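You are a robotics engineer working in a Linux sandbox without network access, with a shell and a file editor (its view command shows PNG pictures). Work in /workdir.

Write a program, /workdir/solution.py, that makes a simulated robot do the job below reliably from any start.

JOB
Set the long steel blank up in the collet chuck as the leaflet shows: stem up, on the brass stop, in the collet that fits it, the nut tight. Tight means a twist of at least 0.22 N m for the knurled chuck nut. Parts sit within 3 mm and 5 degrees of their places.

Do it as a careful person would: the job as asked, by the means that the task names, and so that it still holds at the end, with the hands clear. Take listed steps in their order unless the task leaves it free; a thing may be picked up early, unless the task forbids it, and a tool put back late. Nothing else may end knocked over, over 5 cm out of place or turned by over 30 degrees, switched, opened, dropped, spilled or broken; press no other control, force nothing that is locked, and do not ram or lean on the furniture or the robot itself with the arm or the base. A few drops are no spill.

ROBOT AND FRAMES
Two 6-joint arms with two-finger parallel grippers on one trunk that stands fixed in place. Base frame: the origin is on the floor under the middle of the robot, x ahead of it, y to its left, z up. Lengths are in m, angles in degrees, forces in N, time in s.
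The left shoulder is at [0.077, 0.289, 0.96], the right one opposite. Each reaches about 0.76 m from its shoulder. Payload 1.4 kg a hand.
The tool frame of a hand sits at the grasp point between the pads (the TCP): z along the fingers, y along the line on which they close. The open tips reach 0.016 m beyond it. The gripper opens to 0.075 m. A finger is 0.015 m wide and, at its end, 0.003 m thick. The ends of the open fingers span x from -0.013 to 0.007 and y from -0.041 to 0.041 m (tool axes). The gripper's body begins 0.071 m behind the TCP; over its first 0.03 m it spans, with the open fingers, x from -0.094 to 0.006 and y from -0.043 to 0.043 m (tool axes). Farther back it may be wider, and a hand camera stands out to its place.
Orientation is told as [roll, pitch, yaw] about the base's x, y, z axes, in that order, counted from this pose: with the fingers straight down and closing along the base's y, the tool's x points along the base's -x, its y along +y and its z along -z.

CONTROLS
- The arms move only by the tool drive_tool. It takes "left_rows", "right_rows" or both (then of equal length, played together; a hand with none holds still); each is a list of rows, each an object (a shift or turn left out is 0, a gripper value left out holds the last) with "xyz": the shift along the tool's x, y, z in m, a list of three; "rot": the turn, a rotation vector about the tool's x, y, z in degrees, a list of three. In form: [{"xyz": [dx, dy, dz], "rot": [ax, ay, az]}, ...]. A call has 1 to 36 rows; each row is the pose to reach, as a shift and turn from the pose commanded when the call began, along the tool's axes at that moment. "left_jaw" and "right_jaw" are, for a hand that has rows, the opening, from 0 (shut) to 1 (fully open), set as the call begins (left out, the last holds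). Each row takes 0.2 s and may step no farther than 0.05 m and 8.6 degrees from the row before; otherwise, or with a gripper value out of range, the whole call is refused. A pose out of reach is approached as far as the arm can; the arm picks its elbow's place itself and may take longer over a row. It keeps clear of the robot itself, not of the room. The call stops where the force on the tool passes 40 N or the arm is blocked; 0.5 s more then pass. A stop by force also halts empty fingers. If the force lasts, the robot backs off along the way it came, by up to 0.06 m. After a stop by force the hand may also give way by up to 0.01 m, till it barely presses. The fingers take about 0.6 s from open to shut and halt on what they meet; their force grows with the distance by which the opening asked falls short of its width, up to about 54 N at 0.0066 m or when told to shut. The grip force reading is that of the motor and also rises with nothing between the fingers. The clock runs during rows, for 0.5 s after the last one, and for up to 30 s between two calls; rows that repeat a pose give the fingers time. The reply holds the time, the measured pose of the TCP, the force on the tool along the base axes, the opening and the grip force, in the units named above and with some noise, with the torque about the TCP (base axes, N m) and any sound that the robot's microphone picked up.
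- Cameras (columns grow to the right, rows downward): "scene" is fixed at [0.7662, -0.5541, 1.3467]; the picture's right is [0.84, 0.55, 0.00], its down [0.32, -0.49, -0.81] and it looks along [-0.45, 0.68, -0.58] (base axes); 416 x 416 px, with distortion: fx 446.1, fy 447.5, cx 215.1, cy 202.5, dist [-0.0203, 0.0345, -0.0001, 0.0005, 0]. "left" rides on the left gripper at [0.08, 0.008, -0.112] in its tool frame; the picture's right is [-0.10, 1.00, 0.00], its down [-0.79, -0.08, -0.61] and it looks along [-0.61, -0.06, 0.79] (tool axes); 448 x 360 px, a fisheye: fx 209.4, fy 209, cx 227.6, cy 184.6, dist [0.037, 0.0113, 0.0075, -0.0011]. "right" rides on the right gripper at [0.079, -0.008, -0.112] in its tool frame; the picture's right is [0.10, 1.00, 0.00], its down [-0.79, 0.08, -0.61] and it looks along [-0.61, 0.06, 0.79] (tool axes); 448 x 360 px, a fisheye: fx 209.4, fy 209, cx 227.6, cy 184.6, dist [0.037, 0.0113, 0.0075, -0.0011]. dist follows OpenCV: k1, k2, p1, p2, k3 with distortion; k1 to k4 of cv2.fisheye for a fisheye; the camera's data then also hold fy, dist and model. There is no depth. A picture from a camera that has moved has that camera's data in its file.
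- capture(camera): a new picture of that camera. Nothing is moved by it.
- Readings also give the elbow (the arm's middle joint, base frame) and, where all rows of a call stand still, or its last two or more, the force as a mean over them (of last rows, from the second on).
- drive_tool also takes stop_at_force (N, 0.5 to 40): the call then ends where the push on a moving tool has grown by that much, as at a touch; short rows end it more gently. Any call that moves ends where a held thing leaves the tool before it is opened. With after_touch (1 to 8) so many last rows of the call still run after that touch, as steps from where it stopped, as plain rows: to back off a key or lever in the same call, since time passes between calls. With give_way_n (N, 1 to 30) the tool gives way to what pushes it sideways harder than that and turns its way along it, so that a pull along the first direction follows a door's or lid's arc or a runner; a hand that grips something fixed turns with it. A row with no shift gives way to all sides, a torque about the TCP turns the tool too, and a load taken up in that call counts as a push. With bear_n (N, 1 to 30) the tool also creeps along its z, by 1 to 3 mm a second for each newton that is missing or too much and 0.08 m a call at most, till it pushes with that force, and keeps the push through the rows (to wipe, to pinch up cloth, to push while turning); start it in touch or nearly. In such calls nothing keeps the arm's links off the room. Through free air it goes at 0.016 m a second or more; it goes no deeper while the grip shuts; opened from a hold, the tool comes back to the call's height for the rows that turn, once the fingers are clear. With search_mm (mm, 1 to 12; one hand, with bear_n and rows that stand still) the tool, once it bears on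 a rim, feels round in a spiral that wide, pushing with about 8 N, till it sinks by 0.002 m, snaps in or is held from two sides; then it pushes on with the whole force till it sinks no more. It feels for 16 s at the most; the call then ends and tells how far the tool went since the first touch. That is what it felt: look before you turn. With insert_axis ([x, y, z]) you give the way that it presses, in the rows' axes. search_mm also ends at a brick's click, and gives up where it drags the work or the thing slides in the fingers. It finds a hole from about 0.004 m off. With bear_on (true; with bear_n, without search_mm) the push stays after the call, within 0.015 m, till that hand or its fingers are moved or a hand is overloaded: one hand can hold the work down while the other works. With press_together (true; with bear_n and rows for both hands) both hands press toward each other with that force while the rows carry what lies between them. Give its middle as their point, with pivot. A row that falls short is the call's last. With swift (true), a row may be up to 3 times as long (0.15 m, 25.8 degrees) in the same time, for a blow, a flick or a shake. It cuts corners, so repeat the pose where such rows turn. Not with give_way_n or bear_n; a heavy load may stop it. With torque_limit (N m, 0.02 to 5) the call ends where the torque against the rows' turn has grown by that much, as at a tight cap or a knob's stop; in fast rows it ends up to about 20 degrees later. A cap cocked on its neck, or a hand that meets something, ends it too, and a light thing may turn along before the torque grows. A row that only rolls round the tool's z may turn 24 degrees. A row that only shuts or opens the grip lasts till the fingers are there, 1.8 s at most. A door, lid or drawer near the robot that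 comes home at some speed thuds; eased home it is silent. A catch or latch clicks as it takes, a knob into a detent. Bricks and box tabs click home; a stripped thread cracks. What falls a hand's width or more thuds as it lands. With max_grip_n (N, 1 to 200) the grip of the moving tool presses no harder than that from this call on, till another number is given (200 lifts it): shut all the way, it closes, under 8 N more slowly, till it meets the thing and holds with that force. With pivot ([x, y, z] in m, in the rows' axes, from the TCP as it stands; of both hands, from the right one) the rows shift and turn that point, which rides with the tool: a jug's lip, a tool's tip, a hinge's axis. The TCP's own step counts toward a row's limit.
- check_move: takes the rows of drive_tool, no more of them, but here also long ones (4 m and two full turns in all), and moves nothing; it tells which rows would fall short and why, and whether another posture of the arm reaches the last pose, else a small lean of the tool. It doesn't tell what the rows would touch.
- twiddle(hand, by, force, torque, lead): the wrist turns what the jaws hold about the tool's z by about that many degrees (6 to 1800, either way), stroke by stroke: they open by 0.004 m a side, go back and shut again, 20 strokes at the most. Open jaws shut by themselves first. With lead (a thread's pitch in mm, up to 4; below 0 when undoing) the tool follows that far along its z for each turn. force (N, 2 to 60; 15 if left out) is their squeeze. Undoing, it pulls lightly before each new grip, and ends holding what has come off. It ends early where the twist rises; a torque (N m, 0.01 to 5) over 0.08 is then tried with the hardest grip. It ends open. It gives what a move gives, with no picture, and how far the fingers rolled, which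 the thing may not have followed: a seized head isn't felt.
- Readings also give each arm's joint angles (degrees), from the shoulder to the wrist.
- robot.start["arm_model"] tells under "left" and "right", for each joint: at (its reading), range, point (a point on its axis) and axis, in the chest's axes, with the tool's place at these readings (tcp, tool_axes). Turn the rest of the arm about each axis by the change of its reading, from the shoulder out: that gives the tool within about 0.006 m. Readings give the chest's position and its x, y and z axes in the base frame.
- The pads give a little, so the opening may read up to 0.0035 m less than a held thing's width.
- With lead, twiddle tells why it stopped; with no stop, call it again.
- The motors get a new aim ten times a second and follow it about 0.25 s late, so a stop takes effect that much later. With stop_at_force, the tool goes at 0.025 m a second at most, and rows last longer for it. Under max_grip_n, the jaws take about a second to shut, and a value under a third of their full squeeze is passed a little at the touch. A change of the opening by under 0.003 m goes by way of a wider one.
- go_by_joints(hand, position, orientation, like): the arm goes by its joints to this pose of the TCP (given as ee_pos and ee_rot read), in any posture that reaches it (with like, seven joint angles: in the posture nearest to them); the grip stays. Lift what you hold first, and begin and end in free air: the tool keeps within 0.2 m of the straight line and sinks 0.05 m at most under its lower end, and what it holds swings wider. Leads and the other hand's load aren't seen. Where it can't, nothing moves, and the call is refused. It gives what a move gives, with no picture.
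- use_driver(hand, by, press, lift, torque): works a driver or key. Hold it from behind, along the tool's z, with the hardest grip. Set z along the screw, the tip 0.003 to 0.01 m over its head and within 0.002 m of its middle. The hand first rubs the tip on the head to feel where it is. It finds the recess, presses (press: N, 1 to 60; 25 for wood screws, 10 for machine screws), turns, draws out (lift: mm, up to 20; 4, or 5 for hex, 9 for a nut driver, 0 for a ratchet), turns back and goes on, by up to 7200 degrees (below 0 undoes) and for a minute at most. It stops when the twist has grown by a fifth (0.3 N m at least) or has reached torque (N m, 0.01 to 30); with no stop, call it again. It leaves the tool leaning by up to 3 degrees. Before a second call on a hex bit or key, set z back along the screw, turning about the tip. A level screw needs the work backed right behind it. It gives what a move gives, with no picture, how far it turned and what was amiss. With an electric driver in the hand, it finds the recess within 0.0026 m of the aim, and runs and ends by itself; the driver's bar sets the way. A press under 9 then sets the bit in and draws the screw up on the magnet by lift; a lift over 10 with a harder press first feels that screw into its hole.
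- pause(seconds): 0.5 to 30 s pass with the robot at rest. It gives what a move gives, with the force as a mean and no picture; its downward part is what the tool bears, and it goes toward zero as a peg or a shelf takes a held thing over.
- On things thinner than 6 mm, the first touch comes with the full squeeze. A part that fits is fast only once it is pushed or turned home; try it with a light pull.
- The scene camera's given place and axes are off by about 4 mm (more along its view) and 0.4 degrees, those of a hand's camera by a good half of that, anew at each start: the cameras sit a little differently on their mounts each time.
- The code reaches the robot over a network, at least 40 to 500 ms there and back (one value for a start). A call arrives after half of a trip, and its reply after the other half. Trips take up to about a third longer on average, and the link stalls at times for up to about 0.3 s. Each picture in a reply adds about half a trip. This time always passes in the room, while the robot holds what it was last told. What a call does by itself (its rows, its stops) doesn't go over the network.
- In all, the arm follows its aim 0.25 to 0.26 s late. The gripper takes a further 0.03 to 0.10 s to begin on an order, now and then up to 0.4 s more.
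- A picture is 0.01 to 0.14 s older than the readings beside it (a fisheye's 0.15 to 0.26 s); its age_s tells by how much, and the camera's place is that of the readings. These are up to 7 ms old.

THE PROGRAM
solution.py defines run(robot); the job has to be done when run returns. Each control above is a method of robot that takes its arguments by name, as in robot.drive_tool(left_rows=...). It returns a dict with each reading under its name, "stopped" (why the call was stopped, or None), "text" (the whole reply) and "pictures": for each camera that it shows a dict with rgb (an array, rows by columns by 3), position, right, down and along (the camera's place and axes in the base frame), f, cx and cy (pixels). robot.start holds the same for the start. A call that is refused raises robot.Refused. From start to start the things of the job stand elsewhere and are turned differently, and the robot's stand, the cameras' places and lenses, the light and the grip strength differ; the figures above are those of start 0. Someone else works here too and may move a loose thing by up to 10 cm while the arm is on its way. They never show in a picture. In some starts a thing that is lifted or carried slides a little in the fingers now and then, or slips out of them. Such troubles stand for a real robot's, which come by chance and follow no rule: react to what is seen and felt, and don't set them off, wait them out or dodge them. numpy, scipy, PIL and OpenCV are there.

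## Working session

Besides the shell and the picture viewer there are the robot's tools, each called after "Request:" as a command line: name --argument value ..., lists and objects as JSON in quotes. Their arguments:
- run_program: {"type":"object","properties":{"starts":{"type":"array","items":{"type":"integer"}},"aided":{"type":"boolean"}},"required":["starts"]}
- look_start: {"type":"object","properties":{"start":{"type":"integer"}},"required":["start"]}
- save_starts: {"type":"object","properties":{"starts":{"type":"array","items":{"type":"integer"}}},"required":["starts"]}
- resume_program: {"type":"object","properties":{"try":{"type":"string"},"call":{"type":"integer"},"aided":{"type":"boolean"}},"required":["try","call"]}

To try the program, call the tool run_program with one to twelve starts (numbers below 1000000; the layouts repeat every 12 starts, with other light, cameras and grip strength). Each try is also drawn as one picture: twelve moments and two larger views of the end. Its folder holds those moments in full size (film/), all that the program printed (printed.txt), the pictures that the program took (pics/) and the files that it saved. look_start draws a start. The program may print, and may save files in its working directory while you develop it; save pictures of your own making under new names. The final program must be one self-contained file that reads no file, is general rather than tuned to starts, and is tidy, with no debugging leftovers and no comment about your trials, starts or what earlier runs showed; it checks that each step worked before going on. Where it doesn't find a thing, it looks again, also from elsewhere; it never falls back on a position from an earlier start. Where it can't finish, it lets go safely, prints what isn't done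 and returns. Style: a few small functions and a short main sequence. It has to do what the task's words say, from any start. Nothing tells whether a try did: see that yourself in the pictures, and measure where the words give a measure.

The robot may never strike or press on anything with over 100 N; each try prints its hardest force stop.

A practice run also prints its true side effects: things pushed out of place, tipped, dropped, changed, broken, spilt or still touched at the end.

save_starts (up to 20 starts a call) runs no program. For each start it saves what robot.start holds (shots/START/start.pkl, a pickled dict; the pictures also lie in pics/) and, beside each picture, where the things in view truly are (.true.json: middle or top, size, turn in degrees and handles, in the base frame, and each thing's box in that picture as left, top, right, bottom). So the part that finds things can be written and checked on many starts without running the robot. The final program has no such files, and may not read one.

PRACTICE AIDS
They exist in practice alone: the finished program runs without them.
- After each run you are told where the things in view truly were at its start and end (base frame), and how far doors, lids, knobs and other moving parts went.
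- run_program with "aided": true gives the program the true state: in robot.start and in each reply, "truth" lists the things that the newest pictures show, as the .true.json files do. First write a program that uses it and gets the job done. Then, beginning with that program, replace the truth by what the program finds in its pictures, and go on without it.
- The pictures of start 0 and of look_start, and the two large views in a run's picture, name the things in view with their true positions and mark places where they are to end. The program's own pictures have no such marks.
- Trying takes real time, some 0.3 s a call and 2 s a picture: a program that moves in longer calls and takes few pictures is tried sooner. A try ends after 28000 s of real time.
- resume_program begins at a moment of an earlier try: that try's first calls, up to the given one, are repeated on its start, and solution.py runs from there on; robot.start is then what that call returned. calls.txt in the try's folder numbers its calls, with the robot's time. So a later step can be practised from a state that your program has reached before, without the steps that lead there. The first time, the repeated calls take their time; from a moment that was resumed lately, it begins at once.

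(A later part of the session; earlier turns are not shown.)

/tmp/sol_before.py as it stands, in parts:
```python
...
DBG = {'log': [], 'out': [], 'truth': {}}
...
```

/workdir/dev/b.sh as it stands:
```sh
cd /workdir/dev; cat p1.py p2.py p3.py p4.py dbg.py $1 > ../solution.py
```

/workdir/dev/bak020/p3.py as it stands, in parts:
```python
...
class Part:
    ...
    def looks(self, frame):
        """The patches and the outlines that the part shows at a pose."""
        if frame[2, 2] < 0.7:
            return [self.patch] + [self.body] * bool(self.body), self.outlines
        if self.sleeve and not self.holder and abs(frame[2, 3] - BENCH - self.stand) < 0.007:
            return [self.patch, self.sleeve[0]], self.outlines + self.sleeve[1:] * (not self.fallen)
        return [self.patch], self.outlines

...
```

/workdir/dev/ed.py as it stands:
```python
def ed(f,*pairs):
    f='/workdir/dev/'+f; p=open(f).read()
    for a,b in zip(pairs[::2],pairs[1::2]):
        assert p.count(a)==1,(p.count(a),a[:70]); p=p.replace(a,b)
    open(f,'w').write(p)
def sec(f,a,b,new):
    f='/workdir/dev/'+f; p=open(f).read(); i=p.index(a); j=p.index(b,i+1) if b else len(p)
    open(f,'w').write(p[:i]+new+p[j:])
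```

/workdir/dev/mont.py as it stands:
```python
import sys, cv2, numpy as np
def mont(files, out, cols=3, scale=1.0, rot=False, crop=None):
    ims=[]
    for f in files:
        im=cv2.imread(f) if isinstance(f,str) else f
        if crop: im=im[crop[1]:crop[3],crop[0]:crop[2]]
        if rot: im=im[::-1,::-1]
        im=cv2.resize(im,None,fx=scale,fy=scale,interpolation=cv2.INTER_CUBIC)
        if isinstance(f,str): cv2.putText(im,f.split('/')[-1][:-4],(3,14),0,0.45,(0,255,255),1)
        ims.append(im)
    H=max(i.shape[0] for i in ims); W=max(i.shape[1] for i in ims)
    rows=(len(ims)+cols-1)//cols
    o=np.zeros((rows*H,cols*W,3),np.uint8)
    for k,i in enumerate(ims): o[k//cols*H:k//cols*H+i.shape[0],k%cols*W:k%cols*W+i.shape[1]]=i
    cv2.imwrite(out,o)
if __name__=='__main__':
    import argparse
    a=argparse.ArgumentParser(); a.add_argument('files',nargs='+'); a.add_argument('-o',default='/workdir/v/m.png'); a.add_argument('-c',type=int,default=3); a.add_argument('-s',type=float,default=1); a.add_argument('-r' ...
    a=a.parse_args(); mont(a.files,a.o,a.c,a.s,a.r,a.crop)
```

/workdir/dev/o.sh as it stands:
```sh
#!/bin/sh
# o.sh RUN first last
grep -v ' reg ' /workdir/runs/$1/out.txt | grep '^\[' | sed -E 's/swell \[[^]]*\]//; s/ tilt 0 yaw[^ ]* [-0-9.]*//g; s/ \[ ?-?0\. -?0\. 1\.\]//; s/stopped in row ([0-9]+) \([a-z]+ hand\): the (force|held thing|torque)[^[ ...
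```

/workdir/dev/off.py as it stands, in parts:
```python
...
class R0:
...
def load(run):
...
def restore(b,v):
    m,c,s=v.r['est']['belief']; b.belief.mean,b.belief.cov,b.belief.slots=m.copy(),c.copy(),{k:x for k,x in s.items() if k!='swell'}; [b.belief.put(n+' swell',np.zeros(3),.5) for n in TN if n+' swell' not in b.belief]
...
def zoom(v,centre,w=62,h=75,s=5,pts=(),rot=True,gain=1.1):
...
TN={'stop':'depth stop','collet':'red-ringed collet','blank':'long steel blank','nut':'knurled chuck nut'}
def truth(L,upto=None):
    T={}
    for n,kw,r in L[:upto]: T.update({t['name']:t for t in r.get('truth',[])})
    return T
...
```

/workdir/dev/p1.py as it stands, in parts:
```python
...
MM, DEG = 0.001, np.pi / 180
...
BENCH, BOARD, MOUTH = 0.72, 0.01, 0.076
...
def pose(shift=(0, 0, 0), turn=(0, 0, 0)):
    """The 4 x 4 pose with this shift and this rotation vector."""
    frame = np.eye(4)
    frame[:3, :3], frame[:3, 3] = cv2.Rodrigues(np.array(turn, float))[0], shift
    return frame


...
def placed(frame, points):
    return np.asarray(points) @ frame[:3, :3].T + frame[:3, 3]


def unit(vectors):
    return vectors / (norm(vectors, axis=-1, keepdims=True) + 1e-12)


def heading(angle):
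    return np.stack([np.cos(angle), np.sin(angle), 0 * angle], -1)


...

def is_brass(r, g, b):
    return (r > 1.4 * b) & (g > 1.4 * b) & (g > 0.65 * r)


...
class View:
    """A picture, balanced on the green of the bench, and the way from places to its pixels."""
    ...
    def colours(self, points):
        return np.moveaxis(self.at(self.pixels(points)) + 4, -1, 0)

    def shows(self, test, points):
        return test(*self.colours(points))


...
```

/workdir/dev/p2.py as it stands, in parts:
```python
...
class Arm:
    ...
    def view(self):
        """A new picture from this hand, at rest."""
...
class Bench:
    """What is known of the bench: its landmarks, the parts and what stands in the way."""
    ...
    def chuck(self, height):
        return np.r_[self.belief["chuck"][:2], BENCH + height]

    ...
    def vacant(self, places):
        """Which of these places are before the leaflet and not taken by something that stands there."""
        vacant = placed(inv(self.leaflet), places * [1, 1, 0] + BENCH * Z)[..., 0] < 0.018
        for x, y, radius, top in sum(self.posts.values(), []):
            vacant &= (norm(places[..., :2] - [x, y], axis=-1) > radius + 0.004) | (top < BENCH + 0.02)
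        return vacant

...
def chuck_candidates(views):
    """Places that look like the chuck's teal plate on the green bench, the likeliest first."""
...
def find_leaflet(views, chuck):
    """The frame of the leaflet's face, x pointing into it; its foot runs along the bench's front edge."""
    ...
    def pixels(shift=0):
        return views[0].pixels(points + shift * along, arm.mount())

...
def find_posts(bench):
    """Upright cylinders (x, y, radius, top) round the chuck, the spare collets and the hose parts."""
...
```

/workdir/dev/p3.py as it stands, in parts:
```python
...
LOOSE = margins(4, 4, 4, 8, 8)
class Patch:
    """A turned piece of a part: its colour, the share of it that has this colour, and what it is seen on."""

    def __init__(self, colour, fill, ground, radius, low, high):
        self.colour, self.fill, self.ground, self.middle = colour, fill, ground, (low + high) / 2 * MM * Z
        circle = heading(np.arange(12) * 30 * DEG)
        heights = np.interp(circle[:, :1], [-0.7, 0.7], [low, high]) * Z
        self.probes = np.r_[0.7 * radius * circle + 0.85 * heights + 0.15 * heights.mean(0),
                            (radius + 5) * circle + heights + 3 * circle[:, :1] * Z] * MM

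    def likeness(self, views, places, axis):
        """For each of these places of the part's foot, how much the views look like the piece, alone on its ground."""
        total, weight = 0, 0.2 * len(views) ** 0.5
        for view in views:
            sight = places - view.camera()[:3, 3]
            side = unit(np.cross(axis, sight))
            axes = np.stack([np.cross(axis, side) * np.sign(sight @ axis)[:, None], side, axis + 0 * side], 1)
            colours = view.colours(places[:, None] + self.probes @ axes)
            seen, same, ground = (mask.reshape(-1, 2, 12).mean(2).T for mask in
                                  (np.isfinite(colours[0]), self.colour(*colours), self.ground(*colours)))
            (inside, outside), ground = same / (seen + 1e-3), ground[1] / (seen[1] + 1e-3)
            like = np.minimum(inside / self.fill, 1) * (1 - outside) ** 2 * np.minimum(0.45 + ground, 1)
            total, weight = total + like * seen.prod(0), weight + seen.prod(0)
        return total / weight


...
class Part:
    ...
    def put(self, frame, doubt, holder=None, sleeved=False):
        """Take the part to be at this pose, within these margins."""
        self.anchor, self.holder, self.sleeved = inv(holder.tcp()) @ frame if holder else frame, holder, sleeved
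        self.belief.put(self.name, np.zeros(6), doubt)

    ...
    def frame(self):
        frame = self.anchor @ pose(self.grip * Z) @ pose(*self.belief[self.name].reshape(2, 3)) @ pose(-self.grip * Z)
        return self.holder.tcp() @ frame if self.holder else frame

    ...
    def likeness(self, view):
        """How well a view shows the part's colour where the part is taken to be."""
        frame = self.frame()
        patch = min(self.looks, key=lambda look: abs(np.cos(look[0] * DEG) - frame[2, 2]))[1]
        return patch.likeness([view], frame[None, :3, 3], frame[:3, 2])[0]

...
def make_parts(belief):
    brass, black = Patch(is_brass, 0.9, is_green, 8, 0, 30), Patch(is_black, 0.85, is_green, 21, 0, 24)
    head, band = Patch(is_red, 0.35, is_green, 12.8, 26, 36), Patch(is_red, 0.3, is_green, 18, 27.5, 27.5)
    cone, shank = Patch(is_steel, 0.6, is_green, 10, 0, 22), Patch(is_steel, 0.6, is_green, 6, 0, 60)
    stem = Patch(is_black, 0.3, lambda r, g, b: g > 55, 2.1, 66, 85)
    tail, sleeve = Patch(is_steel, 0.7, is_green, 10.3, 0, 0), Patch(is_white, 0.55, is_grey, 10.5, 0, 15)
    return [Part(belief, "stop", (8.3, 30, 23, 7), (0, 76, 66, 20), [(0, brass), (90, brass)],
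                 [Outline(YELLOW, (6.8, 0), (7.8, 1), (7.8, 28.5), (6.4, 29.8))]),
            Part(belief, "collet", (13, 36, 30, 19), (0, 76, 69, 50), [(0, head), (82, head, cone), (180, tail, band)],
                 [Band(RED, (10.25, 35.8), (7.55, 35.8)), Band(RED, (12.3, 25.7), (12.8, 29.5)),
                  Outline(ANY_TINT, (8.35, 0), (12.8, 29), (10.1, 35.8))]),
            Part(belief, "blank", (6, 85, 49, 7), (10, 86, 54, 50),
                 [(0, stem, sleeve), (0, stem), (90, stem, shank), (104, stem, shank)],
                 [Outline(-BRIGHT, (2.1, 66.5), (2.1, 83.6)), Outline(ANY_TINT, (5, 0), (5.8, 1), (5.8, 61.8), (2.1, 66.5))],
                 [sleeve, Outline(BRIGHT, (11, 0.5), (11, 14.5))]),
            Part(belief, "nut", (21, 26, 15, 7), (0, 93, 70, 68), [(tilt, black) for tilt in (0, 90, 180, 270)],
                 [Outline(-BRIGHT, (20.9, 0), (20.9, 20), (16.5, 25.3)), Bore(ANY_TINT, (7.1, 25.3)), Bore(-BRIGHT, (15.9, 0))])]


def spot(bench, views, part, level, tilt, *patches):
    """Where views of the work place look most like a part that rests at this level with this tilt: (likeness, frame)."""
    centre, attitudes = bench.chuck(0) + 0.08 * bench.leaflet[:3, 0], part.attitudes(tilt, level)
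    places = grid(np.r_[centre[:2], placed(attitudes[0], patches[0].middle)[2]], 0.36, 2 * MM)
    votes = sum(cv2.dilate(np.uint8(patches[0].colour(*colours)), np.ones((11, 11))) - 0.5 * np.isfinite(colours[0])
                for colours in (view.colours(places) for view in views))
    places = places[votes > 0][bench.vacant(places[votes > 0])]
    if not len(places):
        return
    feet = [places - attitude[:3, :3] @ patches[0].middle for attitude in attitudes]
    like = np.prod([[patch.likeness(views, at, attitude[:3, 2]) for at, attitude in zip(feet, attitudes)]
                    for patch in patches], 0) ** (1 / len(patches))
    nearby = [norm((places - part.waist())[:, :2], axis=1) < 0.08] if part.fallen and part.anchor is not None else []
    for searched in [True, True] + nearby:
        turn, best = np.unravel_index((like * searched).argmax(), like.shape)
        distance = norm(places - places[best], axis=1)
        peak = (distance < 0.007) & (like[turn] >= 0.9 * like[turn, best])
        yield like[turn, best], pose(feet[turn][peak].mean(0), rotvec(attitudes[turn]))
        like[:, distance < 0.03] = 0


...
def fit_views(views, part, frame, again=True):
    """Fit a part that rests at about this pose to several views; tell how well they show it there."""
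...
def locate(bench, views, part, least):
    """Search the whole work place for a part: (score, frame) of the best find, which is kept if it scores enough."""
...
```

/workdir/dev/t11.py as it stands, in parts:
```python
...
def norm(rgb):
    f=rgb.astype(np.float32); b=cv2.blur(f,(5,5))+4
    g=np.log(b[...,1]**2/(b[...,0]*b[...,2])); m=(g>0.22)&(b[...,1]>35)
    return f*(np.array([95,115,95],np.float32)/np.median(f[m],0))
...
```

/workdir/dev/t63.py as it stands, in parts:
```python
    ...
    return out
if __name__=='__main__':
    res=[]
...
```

View /workdir/v/m.png

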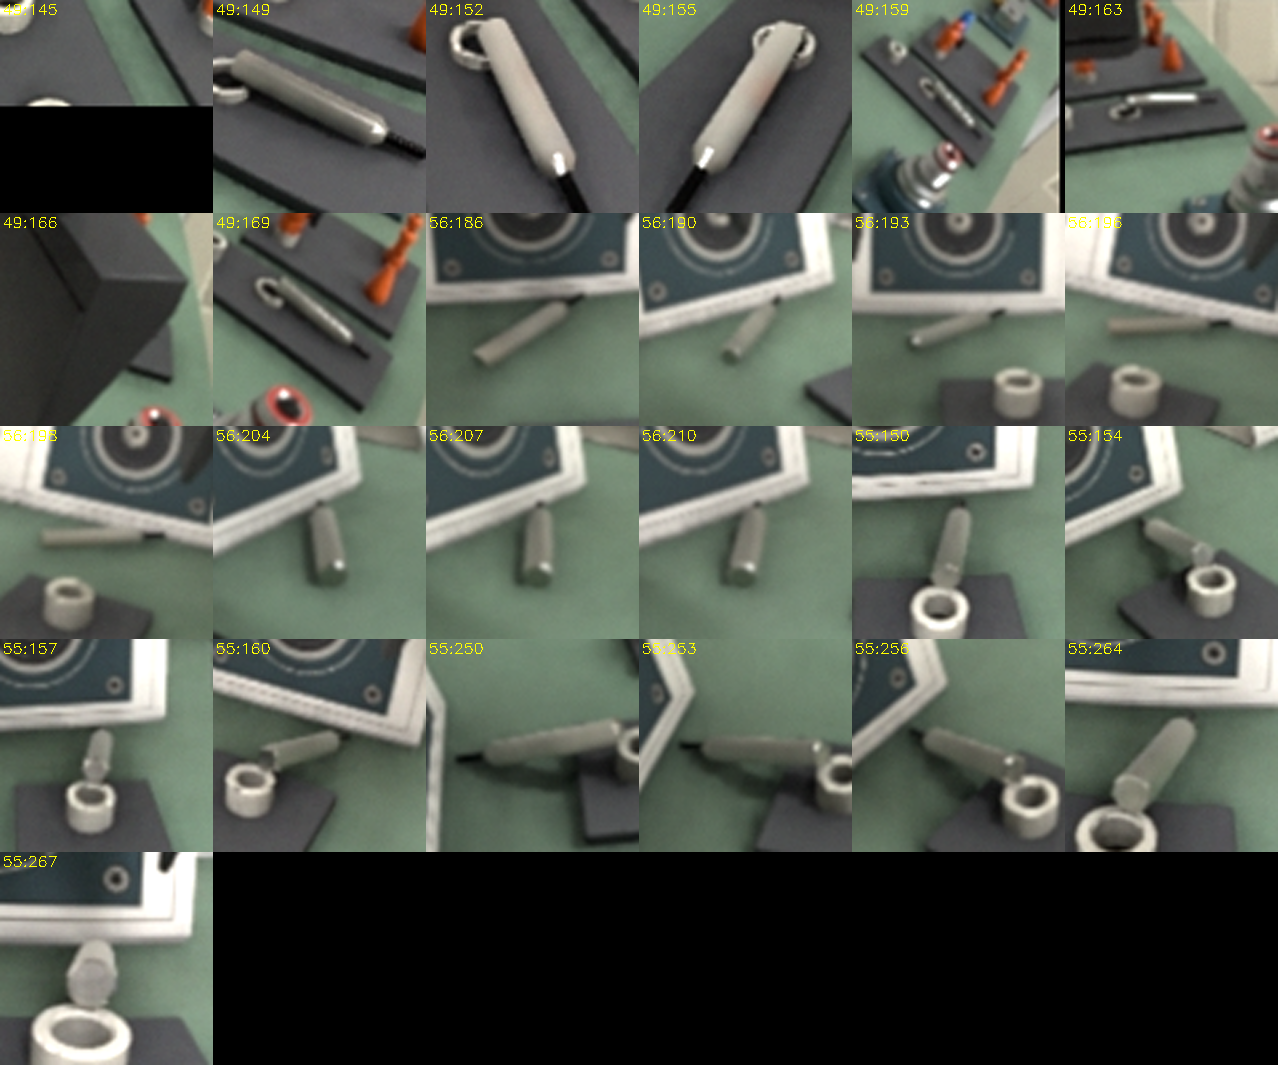

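```bash
cd /workdir/dev; cat > t71.py <<'E'
# builds a set of hunts for fallen parts
from off import *
import re
cases=[]
for run in [os.path.basename(p) for a in sys.argv[1:] for p in sorted(glob.glob('/workdir/runs/'+a))]:
    T=open(f'/workdir/runs/{run}/out.txt').read(); F={}; seen=set()
    for m in re.finditer(r'\[(\d+)\] locate (\w+) (\S+).*:(\[.*\]) tilt (\d+) yaw (\S+)',T):
        first=m[1] not in seen; seen.add(m[1])
        if first and m[2]=='blank' and 60<int(m[5])<130 and float(m[4].strip('[]').split()[2])>700: F.setdefault(m[4],[]).append(int(m[1]))
    if not F: continue
    b,V,L=load(run); k=int(re.search(r'\[(\d+)\] plan stop',T)[1]); old=[v for v in V if v.i<=k and v.arm]
    for calls in F.values():
        for n,call in enumerate(calls[:6]):
            W=[v for v in V[1:] if v.i<=call][-4:]; TT=truth(L,call); c=TT['collet board']; ch=placed(pose(c['centre'],c['yaw']*DEG*Z),[0.160,-0.054,0]); tp=TT[TN['blank']]
            pack=lambda v:(v.name,v.lens,v.q,v.width,v.r.get('est'))
            cases.append(dict(run=run,call=call,n=n,start=b.robot.start,scene=V[0].lens,old=[pack(v) for v in old],new=[pack(v) for v in W],rel=np.array(tp['centre'])-np.r_[ch[:2],BENCH],tilt=tp['tilt'],truth=tp))
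pickle.dump(cases,open('/tmp/cases.pkl','wb')); print(len(cases)); print(cases[-1]['truth'])
E
python3 t71.py '029*' '03[0-5]*' '040*'; sh o.sh 040_start59 304 345 | grep -v 'spot\|conform\| per \|fit_views' | cut -c1-150 | tail -32
```

```text
99
{'name': 'long steel blank', 'centre': [0.63, -0.009, 0.726], 'size': [0.012, 0.012, 0.085], 'yaw': 179.0, 'tilt': 90, 'foot_top_z': [0.719, 0.733]}
[311] fit blank 0.77 mid [622.5 -5.2 728.6] d [-2.6 -1.3 0.1 1.4 -0. ]  blank:[633. -12. 729.] tilt 86 yaw 2.0
[311] miss [-1.15 0.08 -0.71]
[314] fit blank 0.56 mid [621.9 -5.2 727.8] d [-1.8 -2. 0.2 1.6 -0. ]  blank:[633. -12. 729.] tilt 86 yaw 2.0
[317] fit blank 0.62 mid [621.1 -4.7 726.7] d [-0.7 -2.7 -0.4 1.4 -0.2]  blank:[633. -12. 729.] tilt 86 yaw 2.0
[317] miss [ 0.88 1.81 -2.27]
[320] fit blank 0.7 mid [620.8 -4.4 725.8] d [ 0.1 -3. -0.6 1.2 -0.3]  blank:[633. -12. 729.] tilt 86 yaw 2.0
[320] miss [ 0.76 1.88 -2.26]
[323] fit blank 0.74 mid [621.3 -3.8 725.3] d [ 0.6 -2.5 -1.3 1. -0.3]  blank:[633. -12. 729.] tilt 86 yaw 2.0
[323] miss [-0.02 1.67 -1.51]
[324] width 10.6
[331] fit blank 0.98 mid [477.9 82.7 868.9] d [ 0.1 -0.1 -1.4 -0.1 -0.3]  blank:[488. 77. 869.] tilt 5 yaw 167.0
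[331] fit blank 0.98 mid [477.8 82.6 869. ] d [-0. -0.1 -1.3 -0.1 0. ]  blank:[488. 77. 869.] tilt 5 yaw 167.0
[331] held blank err [0.9 0.4 0. ] tilt 0.3 5 foot [ 3.1 0.4 106.5]
[334] fit blank 0.89 mid [473.9 80.7 854.2] d [-0.7 -0.1 -1.5 -0.1 -0.1]  blank:[485. 76. 854.] tilt 5 yaw 168.0
[334] fit blank 0.9 mid [474.1 80.9 854.3] d [-0.5 -0.1 -1.5 -0.1 0.2]  blank:[485. 76. 854.] tilt 5 yaw 168.0
[334] held blank err [ 0.2 -0.3 0.3] tilt 0.3 5 foot [-0.9 -1.5 91.8]
[334] miss [0.96 1.5 0.19]
[337] fit blank 0.94 mid [477.1 83.5 855.8] d [ 0.4 -0.1 -1.4 -0.1 -0.6]  blank:[487. 78. 855.] tilt 5 yaw 168.0
[337] fit blank 0.96 mid [476.9 83.3 855.9] d [ 0.2 -0.1 -1.2 -0.1 -0.1]  blank:[487. 78. 855.] tilt 5 yaw 168.0
[337] held blank err [1. 0.2 0.9] tilt 0.3 5 foot [ 2.2 1.2 93.4]
[337] miss [-2.16 -1.2 -1.4 ]
[340] fit blank 0.89 mid [474.6 81.2 853.6] d [-1.2 -0.1 -1.6 -0.1 0.2]  blank:[486. 77. 853.] tilt 5 yaw 168.0
[340] fit blank 0.9 mid [475.1 81.7 853.7] d [-0.5 -0.1 -1.5 -0.1 0.2]  blank:[486. 77. 853.] tilt 5 yaw 168.0
[340] held blank err [ 0.2 -0.5 0.7] tilt 0.4 5 foot [ 0.1 -0.7 91.2]
[340] miss [-0.03 0.71 0.79]
[341] insert False [ 4.48 3.04 58.63] [-1.2 -1.2 1.2]
[342] ! drive_tool None ['heard: thud, thud']
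[344] fit blank 0.69 mid [473.2 79.5 863.8] d [ 0.2 -0.2 -0.8 -0.7 -0.3]  blank:[486. 77. 863.] tilt 18 yaw 164.0
[344] fit blank 0.75 mid [473.7 80. 863.1] d [ 0.1 -0.2 -1.5 -0.5 -0.2]  blank:[486. 77. 863.] tilt 18 yaw 164.0
[344] fit blank 0.78 mid [473.8 80. 863. ] d [ 0.1 -0.2 -1.6 -0.5 -0.7]  blank:[486. 77. 863.] tilt 18 yaw 164.0
[344] fit blank 0.74 mid [473.7 80. 863.1] d [ 0.1 -0.2 -1.5 -0.5 -0.2]  blank:[486. 77. 863.] tilt 18 yaw 164.0
[344] held blank err [-1.2 -2.2 0.1] tilt 0.6 18 foot [ -1. -2.6 100.6]
```

```bash
cd /workdir/dev; cat > t72.py <<'E'
# evaluates the search for a fallen blank: t72.py k of
from off import *
import time
C=pickle.load(open('/tmp/cases.pkl','rb'))
def setup(c):
    b=Bench(R0(c['start'])); S.DBG['log']=[[0,0,{}]]; S.DBG['out']=[]
    def mk(p):
        arm=b.arms[p[0]=='right']; arm.q,arm.width=p[2],p[3]; v=View(p[1],arm); v.r={'est':p[4]}; return v
    restore(b,type('V',(),{'r':{'est':c['new'][-1][4]}}))
    b.views=[mk(p) for p in c['old']]; W=[mk(p) for p in c['new']]; scene=View(c['scene'])
    if 'leaf' not in c: c['leaf']=find_leaflet([scene],next(chuck_candidates([scene])))
    b.leaflet=c['leaf']; b.posts=find_posts(b); b.views+=W; b.loose=b.loose[2:]
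    part=b.loose[0]; part.fallen=True; true=c['rel']+b.chuck(0)
    f=pose(true,(c['truth']['yaw']+90)*DEG*Z)@pose(turn=c['tilt']*DEG*Y)@pose(-.0425*Z)
    return b,W,part,true,f
if __name__=='__main__':
  res=[]
  for i,c in enumerate(C):
    if i%int(sys.argv[2])!=int(sys.argv[1]) or c['n']>3: continue
    b,W,part,true,f=setup(c); vis=sum(np.isfinite(v.colours(true[None])[0][0]) for v in W)
    part.put(pose(np.r_[np.random.default_rng(i).normal(0,.04,2),0])@f,LOOSE); t=time.time()
    good=lambda F,tol=.008,c=.95: norm(placed(F,.0425*Z)-true)<tol and F[:3,2]@f[:3,2]>c
    sp=[]; fv,so=S.fit_views,S.spot; sc=[]
    def spot_(*a):
        for x in so(*a): sp.append(x); yield x
    def rec(views,part,frame,again=True):
        r=fv(views,part,frame,again)
        if again and views is W: sc.append((r*[l for l,F in sp if F is frame][0]**.5,good(part.frame())))
        return r
    S.fit_views,S.spot=rec,spot_; score,frame=locate(b,W,part,0); S.fit_views,S.spot=fv,so
    res.append((i,c['run'],c['call'],c['n'],int(vis),float(score),bool(score and good(part.frame())),max([0]+[s for s,g in sc if g]),max([0]+[s for s,g in sc if not g]),max([0]+[l for l,F in sp if good(F,.02,.85)]),time.time()-t))
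  pickle.dump(res,open(f'/tmp/res{sys.argv[1]}.pkl','wb'))
E
cat > t73.py <<'E'
import pickle,numpy as np,sys
R=sorted(pickle.load(open('/tmp/res0.pkl','rb'))+pickle.load(open('/tmp/res1.pkl','rb')))
print('n',len(R),'visible',sum(r[4]>=3 for r in R),'right>.5',sum(r[6] and r[5]>.5 for r in R),'right>.33',sum(r[6] and r[5]>.33 for r in R),'right',sum(r[6] for r in R),'wrong>.33',sum(not r[6] and r[5]>.33 for r in R),'wrong>.5',sum(not r[6] and r[5]>.5 for r in R),'spotted',sum(r[9]>0 for r in R),'t',np.mean([r[10] for r in R]).round())
print('; '.join(f"#{r[0]} {r[1][1:3]}_{r[1][9:]} v{r[4]} {r[7]:.2f}/{r[8]:.2f} l{r[9]:.2f}".replace('0.','.') for r in R if (not r[6] or r[5]<.33) and (r[4]>=3 or r[5]>.33)))
E
cat > ev.sh <<'E'
export OMP_NUM_THREADS=1 OPENBLAS_NUM_THREADS=1; python3 t72.py 0 2 & python3 t72.py 1 2; wait; python3 t73.py
E
sh b.sh; time sh ev.sh
```

```text
Still running in the background as job /tmp/bash_jobs.1000/073df71df85b (pid 15931).
```

```bash
cat /tmp/bash_jobs.1000/073df71df85b/std*; ps aux | grep t72 | head -3
```

```text
agent    16162  0.0  0.0   4320  2668 ?        S    00:31   0:00 grep t72
```

```bash
cd /workdir/dev; cat > t74.py <<'E'
from t72 import *
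I,O,St,B=[],[],[],[]
for c in C:
    if c['n']>0: continue
    b,W,part,true,f=setup(c); s=fit_views(W,part,f); F=part.frame()
    if s<.5: continue
    ins=placed(F,np.linspace(.005,.058,12)[:,None]*Z); side=unit(np.cross(F[:3,2],Z))
    ins=np.r_[ins,ins+.003*side,ins-.003*side]; out=np.r_[ins[:12]+.013*side,ins[:12]-.013*side]; st=placed(F,np.linspace(.07,.082,5)[:,None]*Z)
    for A,P in ((I,ins),(O,out),(St,st)):
        x=np.concatenate([v.colours(P).T for v in W]); A.append(x[np.isfinite(x[:,0])])
q=lambda x:np.percentile(x,[2,10,25,50,75,90,98]).round(2)
I,O,St=map(np.concatenate,(I,O,St)); green=O[:,1]>1.06*O[:,0]
for n,x in (('shank',I),('bench',O[green]),('other',O[~green]),('stem',St)): print(n,len(x),'r',q(x[:,0]).round(),'g/r',q(x[:,1]/x[:,0]),'b/r',q(x[:,2]/x[:,0]))
pickle.dump(C,open('/tmp/cases2.pkl','wb'))
E
python3 t74.py; cat /tmp/bash_jobs.1000/073df71df85b/std*
```

```text
shank 3816 r [ 68.  94. 112. 128. 143. 161. 230.] g/r [0.95 0.97 0.97 0.98 1.   1.01 1.04] b/r [0.86 0.88 0.89 0.9  0.91 0.93 0.97]
bench 2305 r [ 34.  58.  70.  81.  92. 100. 111.] g/r [1.09 1.14 1.16 1.17 1.19 1.2  1.22] b/r [0.93 0.97 0.99 1.01 1.02 1.03 1.05]
other 229 r [ 13.  32.  53.  89. 109. 133. 201.] g/r [0.73 0.96 0.98 1.   1.02 1.04 1.05] b/r [0.68 0.88 0.91 0.93 0.98 1.02 1.05]
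stem 525 r [  3.   7.  11.  20.  34.  67. 109.] g/r [0.92 0.98 1.04 1.15 1.27 1.57 2.49] b/r [0.72 0.82 0.89 0.94 1.02 1.2  1.73]
```

```bash
cat /tmp/bash_jobs.1000/073df71df85b/std*; cd /workdir/dev; cat > t75.py <<'E'
from t72 import *
import cProfile,pstats
c=C[80]; b,W,part,true,f=setup(c); part.put(f,LOOSE)
cProfile.run('locate(b,W,part,0)','/tmp/prof'); pstats.Stats('/tmp/prof').sort_stats('cumtime').print_stats(14)
E
python3 t75.py | grep -v '^$' | cut -c1-130 | tail -16
```

```text
real	23m33.064s
user	44m48.705s
sys	0m58.791s
n 88 visible 87 right>.5 32 right>.33 34 right 35 wrong>.33 43 wrong>.5 35 spotted 54 t 32.0
#0 29_52 v4 .00/.60 l.00; #1 29_52 v4 .00/.56 l.00; #2 30_52 v4 .00/.18 l.00; #5 30_52 v4 .00/.82 l.00; #11 30_57 v4 .00/.25 l.00; #12 30_57 v4 .00/.57 l.51; #13 30_57 v4 .00/.67 l.00; #14 30_57 v4 .00/.50 l.00; #15 30_57 v4 .00/.60 l.00; #16 30_57 v4 .00/.69 l.60; #17 30_57 v4 .00/.64 l.57; #19 30_59 v4 .00/.59 l.73; #20 30_59 v4 .00/.60 l.60; #21 30_59 v4 .00/.71 l.56; #22 30_59 v4 .00/.69 l.00; #25 30_59 v4 .00/.68 l.54; #26 30_59 v4 .00/.66 l.71; #27 30_59 v4 .00/.68 l.70; #28 30_59 v4 .00/.72 l.60; #30 30_59 v4 .00/.67 l.54; #31 30_59 v4 .00/.78 l.00; #32 30_59 v4 .00/.40 l.56; #33 30_59 v3 .00/.72 l.00; #34 30_60 v3 .00/.48 l.00; #35 30_60 v4 .00/.75 l.00; #36 30_60 v4 .00/.80 l.51; #37 30_60 v4 .00/.84 l.00; #40 30_63 v3 .00/.60 l.60; #42 31_52 v4 .00/.29 l.47; #45 31_57 v3 .00/.56 l.00; #47 31_60 v3 .00/.43 l.00; #48 31_60 v4 .00/.40 l.00; #49 31_60 v4 .00/.26 l.00; #53 31_65 v3 .00/.74 l.00; #54 31_67 v4 .00/.68 l.00; #62 34_87 v3 .00/.73 l.00; #63 34_87 v4 .00/.92 l.00; #73 40_49 v3 .00/.51 l.00; #74 40_49 v3 .00/.47 l.00; #75 40_49 v4 .00/.15 l.00; #76 40_49 v3 .00/.29 l.00; #79 40_50 v4 .17/.41 l.62; #80 40_50 v4 .00/.36 l.00; #81 40_53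 v4 .00/.79 l.00; #84 40_55 v4 .00/.31 l.00; #85 40_55 v4 .00/.44 l.00; #86 40_55 v3 .00/.36 l.76; #87 40_55 v4 .00/.23 l.00; #92 40_57 v3 .00/.76 l.00; #93 40_58 v4 .00/.79 l.55; #94 40_58 v4 .00/.55 l.00; #95 40_59 v4 .00/.54 l.69; #97 40_59 v4 .00/.64 l.00
   List reduced from 267 to 14 due to restriction <14>
   ncalls  tottime  percall  cumtime  percall filename:lineno(function)
        1    0.000    0.000   18.052   18.052 {built-in method builtins.exec}
        1    0.000    0.000   18.052   18.052 <string>:1(<module>)
        1    0.000    0.000   18.052   18.052 /workdir/solution.py:992(locate)
21539/15139    0.012    0.000   12.177    0.001 {built-in method builtins.sorted}
       25    0.000    0.000   12.155    0.486 /workdir/solution.py:996(<genexpr>)
       32    0.082    0.003   12.155    0.380 /workdir/solution.py:900(spot)
      208    1.842    0.009   11.747    0.056 /workdir/solution.py:753(likeness)
    13544    2.096    0.000    8.260    0.001 /workdir/solution.py:223(pixels)
      864    0.179    0.000    8.186    0.009 /workdir/solution.py:243(colours)
    27/23    0.001    0.000    5.895    0.256 /workdir/solution.py:977(fit_views)
      108    0.021    0.000    5.837    0.054 /workdir/solution.py:940(fit)
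     3100    0.735    0.000    3.554    0.001 /workdir/solution.py:232(at)
      108    0.238    0.002    2.988    0.028 /workdir/solution.py:924(snap)
     6200    2.585    0.000    2.585    0.000 {remap}
```

```bash
cd /workdir/dev; cat > t76.py <<'E'
from t72 import *
G={}
for c in C: G.setdefault((c['run'],tuple(c['rel'].round(4))),[]).append(c)
for key,cs in G.items():
    tot=np.zeros(120)
    for c in cs:
        b,W,part,true,f=setup(c)
        for k in range(120):
            F=pose(true,3*k*DEG*Z)@pose(turn=c['tilt']*DEG*Y)@pose(-.0425*Z); ins=placed(F,np.linspace(.003,.06,12)[:,None]*Z); st=placed(F,np.linspace(.07,.082,5)[:,None]*Z)
            tot[k]+=sum(v.shows(is_steel,ins).mean()+.5*v.shows(is_black,st).mean() for v in W)
    k=np.convolve(np.r_[tot[-2:],tot,tot[:2]],[1,2,3,2,1],'valid').argmax()
    for c in cs: c['dir']=3*k
    print(key[0][1:3]+key[0][9:],round((3*k-c['truth']['yaw'])%360),round(tot[k]/len(cs)/6,2),end='; ')
pickle.dump(C,open('/tmp/cases.pkl','wb'))
E
python3 t76.py; sed -i "s/(c\['truth'\]\['yaw'\]+90)\*DEG/c.get('dir',0)*DEG/; s/c\['n'\]>3/c['n']>1/" t72.py
```

```text
2952 323 0.87; 3052 88 0.76; 3052 90 0.89; 3052 270 1.0; 3052 105 0.99; 3052 90 0.85; 3057 275 0.85; 3057 268 0.97; 3057 271 0.88; 3058 91 0.92; 3059 42 0.93; 3059 43 0.99; 3059 40 0.88; 3060 267 0.93; 3063 268 0.68; 3066 88 1.0; 3152 93 0.82; 3152 89 0.97; 3157 275 0.81; 3160 105 0.68; 3160 88 1.0; 3165 267 0.85; 3167 273 0.97; 3168 94 0.84; 3168 90 0.95; 3168 91 0.97; 3168 88 1.0; 3485 87 0.74; 3485 88 0.97; 3487 267 0.62; 3487 266 0.93; 3488 90 0.96; 3488 91 0.9; 3489 93 0.78; 3489 92 0.9; 3537 89 0.89; 3537 93 0.97; 4048 90 0.83; 4049 262 0.69; 4050 95 0.81; 4053 268 0.89; 4054 92 0.97; 4054 91 0.89; 4055 97 0.67; 4056 267 0.65; 4057 269 0.7; 4058 312 0.92; 4058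 270 0.73; 4059 281 0.84; 4059 265 0.87; 4059 88 0.97; 
```

```bash
cd /workdir/dev; (sh ev.sh > /tmp/base.txt 2>&1 &) ; sleep 20; python3 - <<'E'
from ed import *
ed('p1.py','''def is_brass(''','''def is_ground_steel(r, g, b):
    return (r > 80) & (g < 1.05 * r) & (b > 0.83 * r) & (b < 0.97 * r)


def is_brass(''')
ed('p3.py','''    """A turned piece of a part: its colour, the share of it that has this colour, and what it is seen on."""

    def __init__(self, colour, fill, ground, radius, low, high):
        self.colour, self.fill, self.ground, self.middle = colour, fill, ground, (low + high) / 2 * MM * Z
        circle = heading(np.arange(12) * 30 * DEG)
''','''    """A turned piece of a part: its colour, the share of it that has this colour, and what it is seen on. One that the
    rest of the part may hide is granted some likeness in any case."""

    def __init__(self, colour, fill, ground, radius, low, high, granted=0):
        self.colour, self.fill, self.ground, self.granted = colour, fill, ground, granted
        self.middle, circle = (low + high) / 2 * MM * Z, heading(np.arange(12) * 30 * DEG)
''',"        return total / weight\n","        return self.granted + (1 - self.granted) * total / weight\n",
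'''    cone, shank = Patch(is_steel, 0.6, is_green, 10, 0, 22), Patch(is_steel, 0.6, is_green, 6, 0, 60)
    stem = Patch(is_black, 0.3, lambda r, g, b: g > 55, 2.1, 66, 85)
''','''    cone, shank = Patch(is_steel, 0.6, is_green, 10, 0, 22), Patch(is_ground_steel, 0.8, lambda r, g, b: r < 115, 6, 0, 62)
    stem = Patch(is_black, 0.3, lambda r, g, b: g > 55, 2.1, 66, 85)
    low_stem = Patch(lambda r, g, b: r < 45, 0.3, lambda r, g, b: g > 45, 2.1, 66, 85, 0.25)
''',"(90, stem, shank), (104, stem, shank)","(90, shank, low_stem), (105, shank, low_stem)",
'''    centre, attitudes = bench.chuck(0) + 0.08 * bench.leaflet[:3, 0], part.attitudes(tilt, level)
''','''    def coloured(views, cells):
        return sum(cv2.dilate(np.uint8(patches[0].colour(*colours)), np.ones((cells, cells))) - 0.5 * np.isfinite(colours[0])
                   for colours in (view.colours(places) for view in views)) > 0

    centre, attitudes = bench.chuck(0) + 0.08 * bench.leaflet[:3, 0], part.attitudes(tilt, level)
''','''    votes = sum(cv2.dilate(np.uint8(patches[0].colour(*colours)), np.ones((11, 11))) - 0.5 * np.isfinite(colours[0])
                for colours in (view.colours(places) for view in views))
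    places = places[votes > 0][bench.vacant(places[votes > 0])]
''','''    if part.name == "blank" and tilt:  # much else is grey: only what has turned so since the first views counts
        places = places[coloured(views, 3) & ~coloured(bench.views[:8], 3)]
    else:
        places = places[coloured(views, 11)]
    places = places[bench.vacant(places)]
''')
E
sleep 540; cat /tmp/base.txt
```

```text
(no output)
```

```bash
cd /workdir/dev; while pgrep -f t72.py >/dev/null; do sleep 5; done; sleep 3; cat /tmp/base.txt; sh b.sh; sh ev.sh
```

```text
n 69 visible 68 right>.5 54 right>.33 57 right 58 wrong>.33 6 wrong>.5 1 spotted 61 t 32.0
#2 30_52 v4 .00/.18 l.00; #11 30_57 v4 .00/.25 l.00; #42 31_52 v4 .00/.29 l.47; #47 31_60 v3 .00/.43 l.00; #74 40_49 v3 .00/.52 l.00; #79 40_50 v4 .17/.41 l.62; #80 40_50 v4 .00/.36 l.00; #84 40_55 v4 .00/.31 l.00; #85 40_55 v4 .00/.44 l.54; #90 40_56 v4 .00/.49 l.00; #91 40_56 v4 .00/.52 l.00
Still running in the background as job /tmp/bash_jobs.1000/2c7793fd4958 (pid 16322).
```

```bash
tail -n 2 /tmp/bash_jobs.1000/2c7793fd4958/stdout; cat /tmp/bash_jobs.1000/2c7793fd4958/stderr | tail -5
```

```text
n 69 visible 68 right>.5 54 right>.33 56 right 58 wrong>.33 8 wrong>.5 3 spotted 65 t 20.0
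#2 30_52 v4 .44/.44 l.47; #12 30_57 v4 .00/.70 l.70; #19 30_59 v4 .58/.59 l.77; #30 30_59 v4 .73/.27 l.62; #42 31_52 v4 .25/.24 l.48; #47 31_60 v3 .00/.24 l.00; #74 40_49 v3 .48/.48 l.58; #80 40_50 v4 .00/.35 l.00; #84 40_55 v4 .35/.22 l.49; #85 40_55 v4 .00/.37 l.00; #90 40_56 v4 .00/.42 l.00; #91 40_56 v4 .00/.34 l.37
```

```bash
cd /workdir/dev; cat > t77.py <<'E'
from t72 import *
tiles=[]
for i in map(int,sys.argv[1:]):
    c=C[i]; b,W,part,true,f=setup(c); part.put(pose(np.r_[np.random.default_rng(i).normal(0,.04,2),0])@f,LOOSE)
    score,frame=locate(b,W,part,0); F=part.frame(); sh=[l for l in S.DBG['out'] if 'fit_views' in l][-1][20:]
    lk=[round(float(p.likeness(W,f[None,:3,3],f[:3,2])[0]),2) for p in part.looks[2][1:]]
    s2=fit_views(W,part,f); sh2=S.DBG['out'][-1][20:]
    print(i,round(score,2),sh,((placed(F,.0425*Z)-true)*1000).round(),round(F[:3,2]@f[:3,2],2),'| true',lk,round(s2,2),sh2,((placed(part.frame(),.0425*Z)-true)*1000).round())
    sp=np.linspace(0,.085,12)[:,None]*Z
    for v in W:
        t=zoom(v,np.clip(v.pixels(true),0,440),50,50,1.6,pts=[placed(F,sp)],gain=1.2); cv2.putText(t,str(i),(2,14),0,.5,(0,255,255)); tiles.append(t)
mont(tiles,'/workdir/v/m.png',8,1)
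E
python3 t77.py 2 12 19 30 42 47 74 80 84 85 90 91
```

```text
2 0.44 [0.71 0.57 0.41 0.45] True [-9.  5.  6.] 1.0 | true [0.63, 0.34] 0.67 [0.77 0.8 0.44 0.41] True [-1.  1.  1.]
12 0.7 [0.82 0.87 0.51 0.68] True [10.  1. -3.] 1.0 | true [0.38, 0.7] 0.83 [0.86 0.91 0.63 0.71] True [ 3.  3. -0.]
19 0.58 [0.75 0. 0.52 0.76] True [ 6.  4. -8.] 0.95 | true [0.52, 0.86] 0.64 [0.68 0.59 0.65 0.56] True [-0.  3. -1.]
30 0.73 [0.56 0. 0.66 0. ] False [-3. 12. -2.] 0.86 | true [0.53, 0.69] 0.9 [0. 0.84 0.98 0.89] True [ 0.  4. -0.]
42 0.25 [0.4 0. 0. 0. ] False [-4.  9. -4.] 0.97 | true [0.36, 0.56] 0.15 [0. 0.45 0. 0. ] True [-10.   3.  -1.]
47 0.24 [0.43 0.44 0. 0. ] False [150. 131.  38.] -0.06 | true [0.27, 0.25] 0.17 [0.5 0. 0. 0. ] True [-1. -3.  0.]
74 0.48 [0.67 0. 0.61 0.63] True [  8. -19. -10.] 0.98 | true [0.42, 0.71] 0.37 [0.52 0. 0.59 0. ] True [-5.  1. -1.]
80 0.35 [0.59 0.54 0.56 0. ] False [-16. -25.  -5.] -0.82 | true [0.35, 0.51] 0.53 [0.56 0.55 0.49 0.42] True [-5. -0.  1.]
84 0.32 [0.42 0.42 0.49 0.57] True [-1.  2. -2.] 1.0 | true [0.3, 0.34] 0.52 [0.53 0.53 0.49 0.45] True [-2.  2. -2.]
85 0.36 [0. 0.49 0.44 0.42] True [-46. -22.  35.] -0.33 | true [0.28, 0.42] 0.71 [0.74 0.81 0.54 0.58] True [ 7.  7. -6.]
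90 0.42 [0.54 0.74 0. 0.44] True [ 1. -7.  3.] -0.96 | true [0.21, 0.25] 0.28 [0. 0.45 0. 0.4 ] True [-4.  0.  2.]
91 0.33 [0.67 0.55 0.69 0. ] False [ 8. -5.  0.] -0.99 | true [0.26, 0.25] 0.3 [0.43 0. 0.46 0. ] True [-1. -1. -5.]
```

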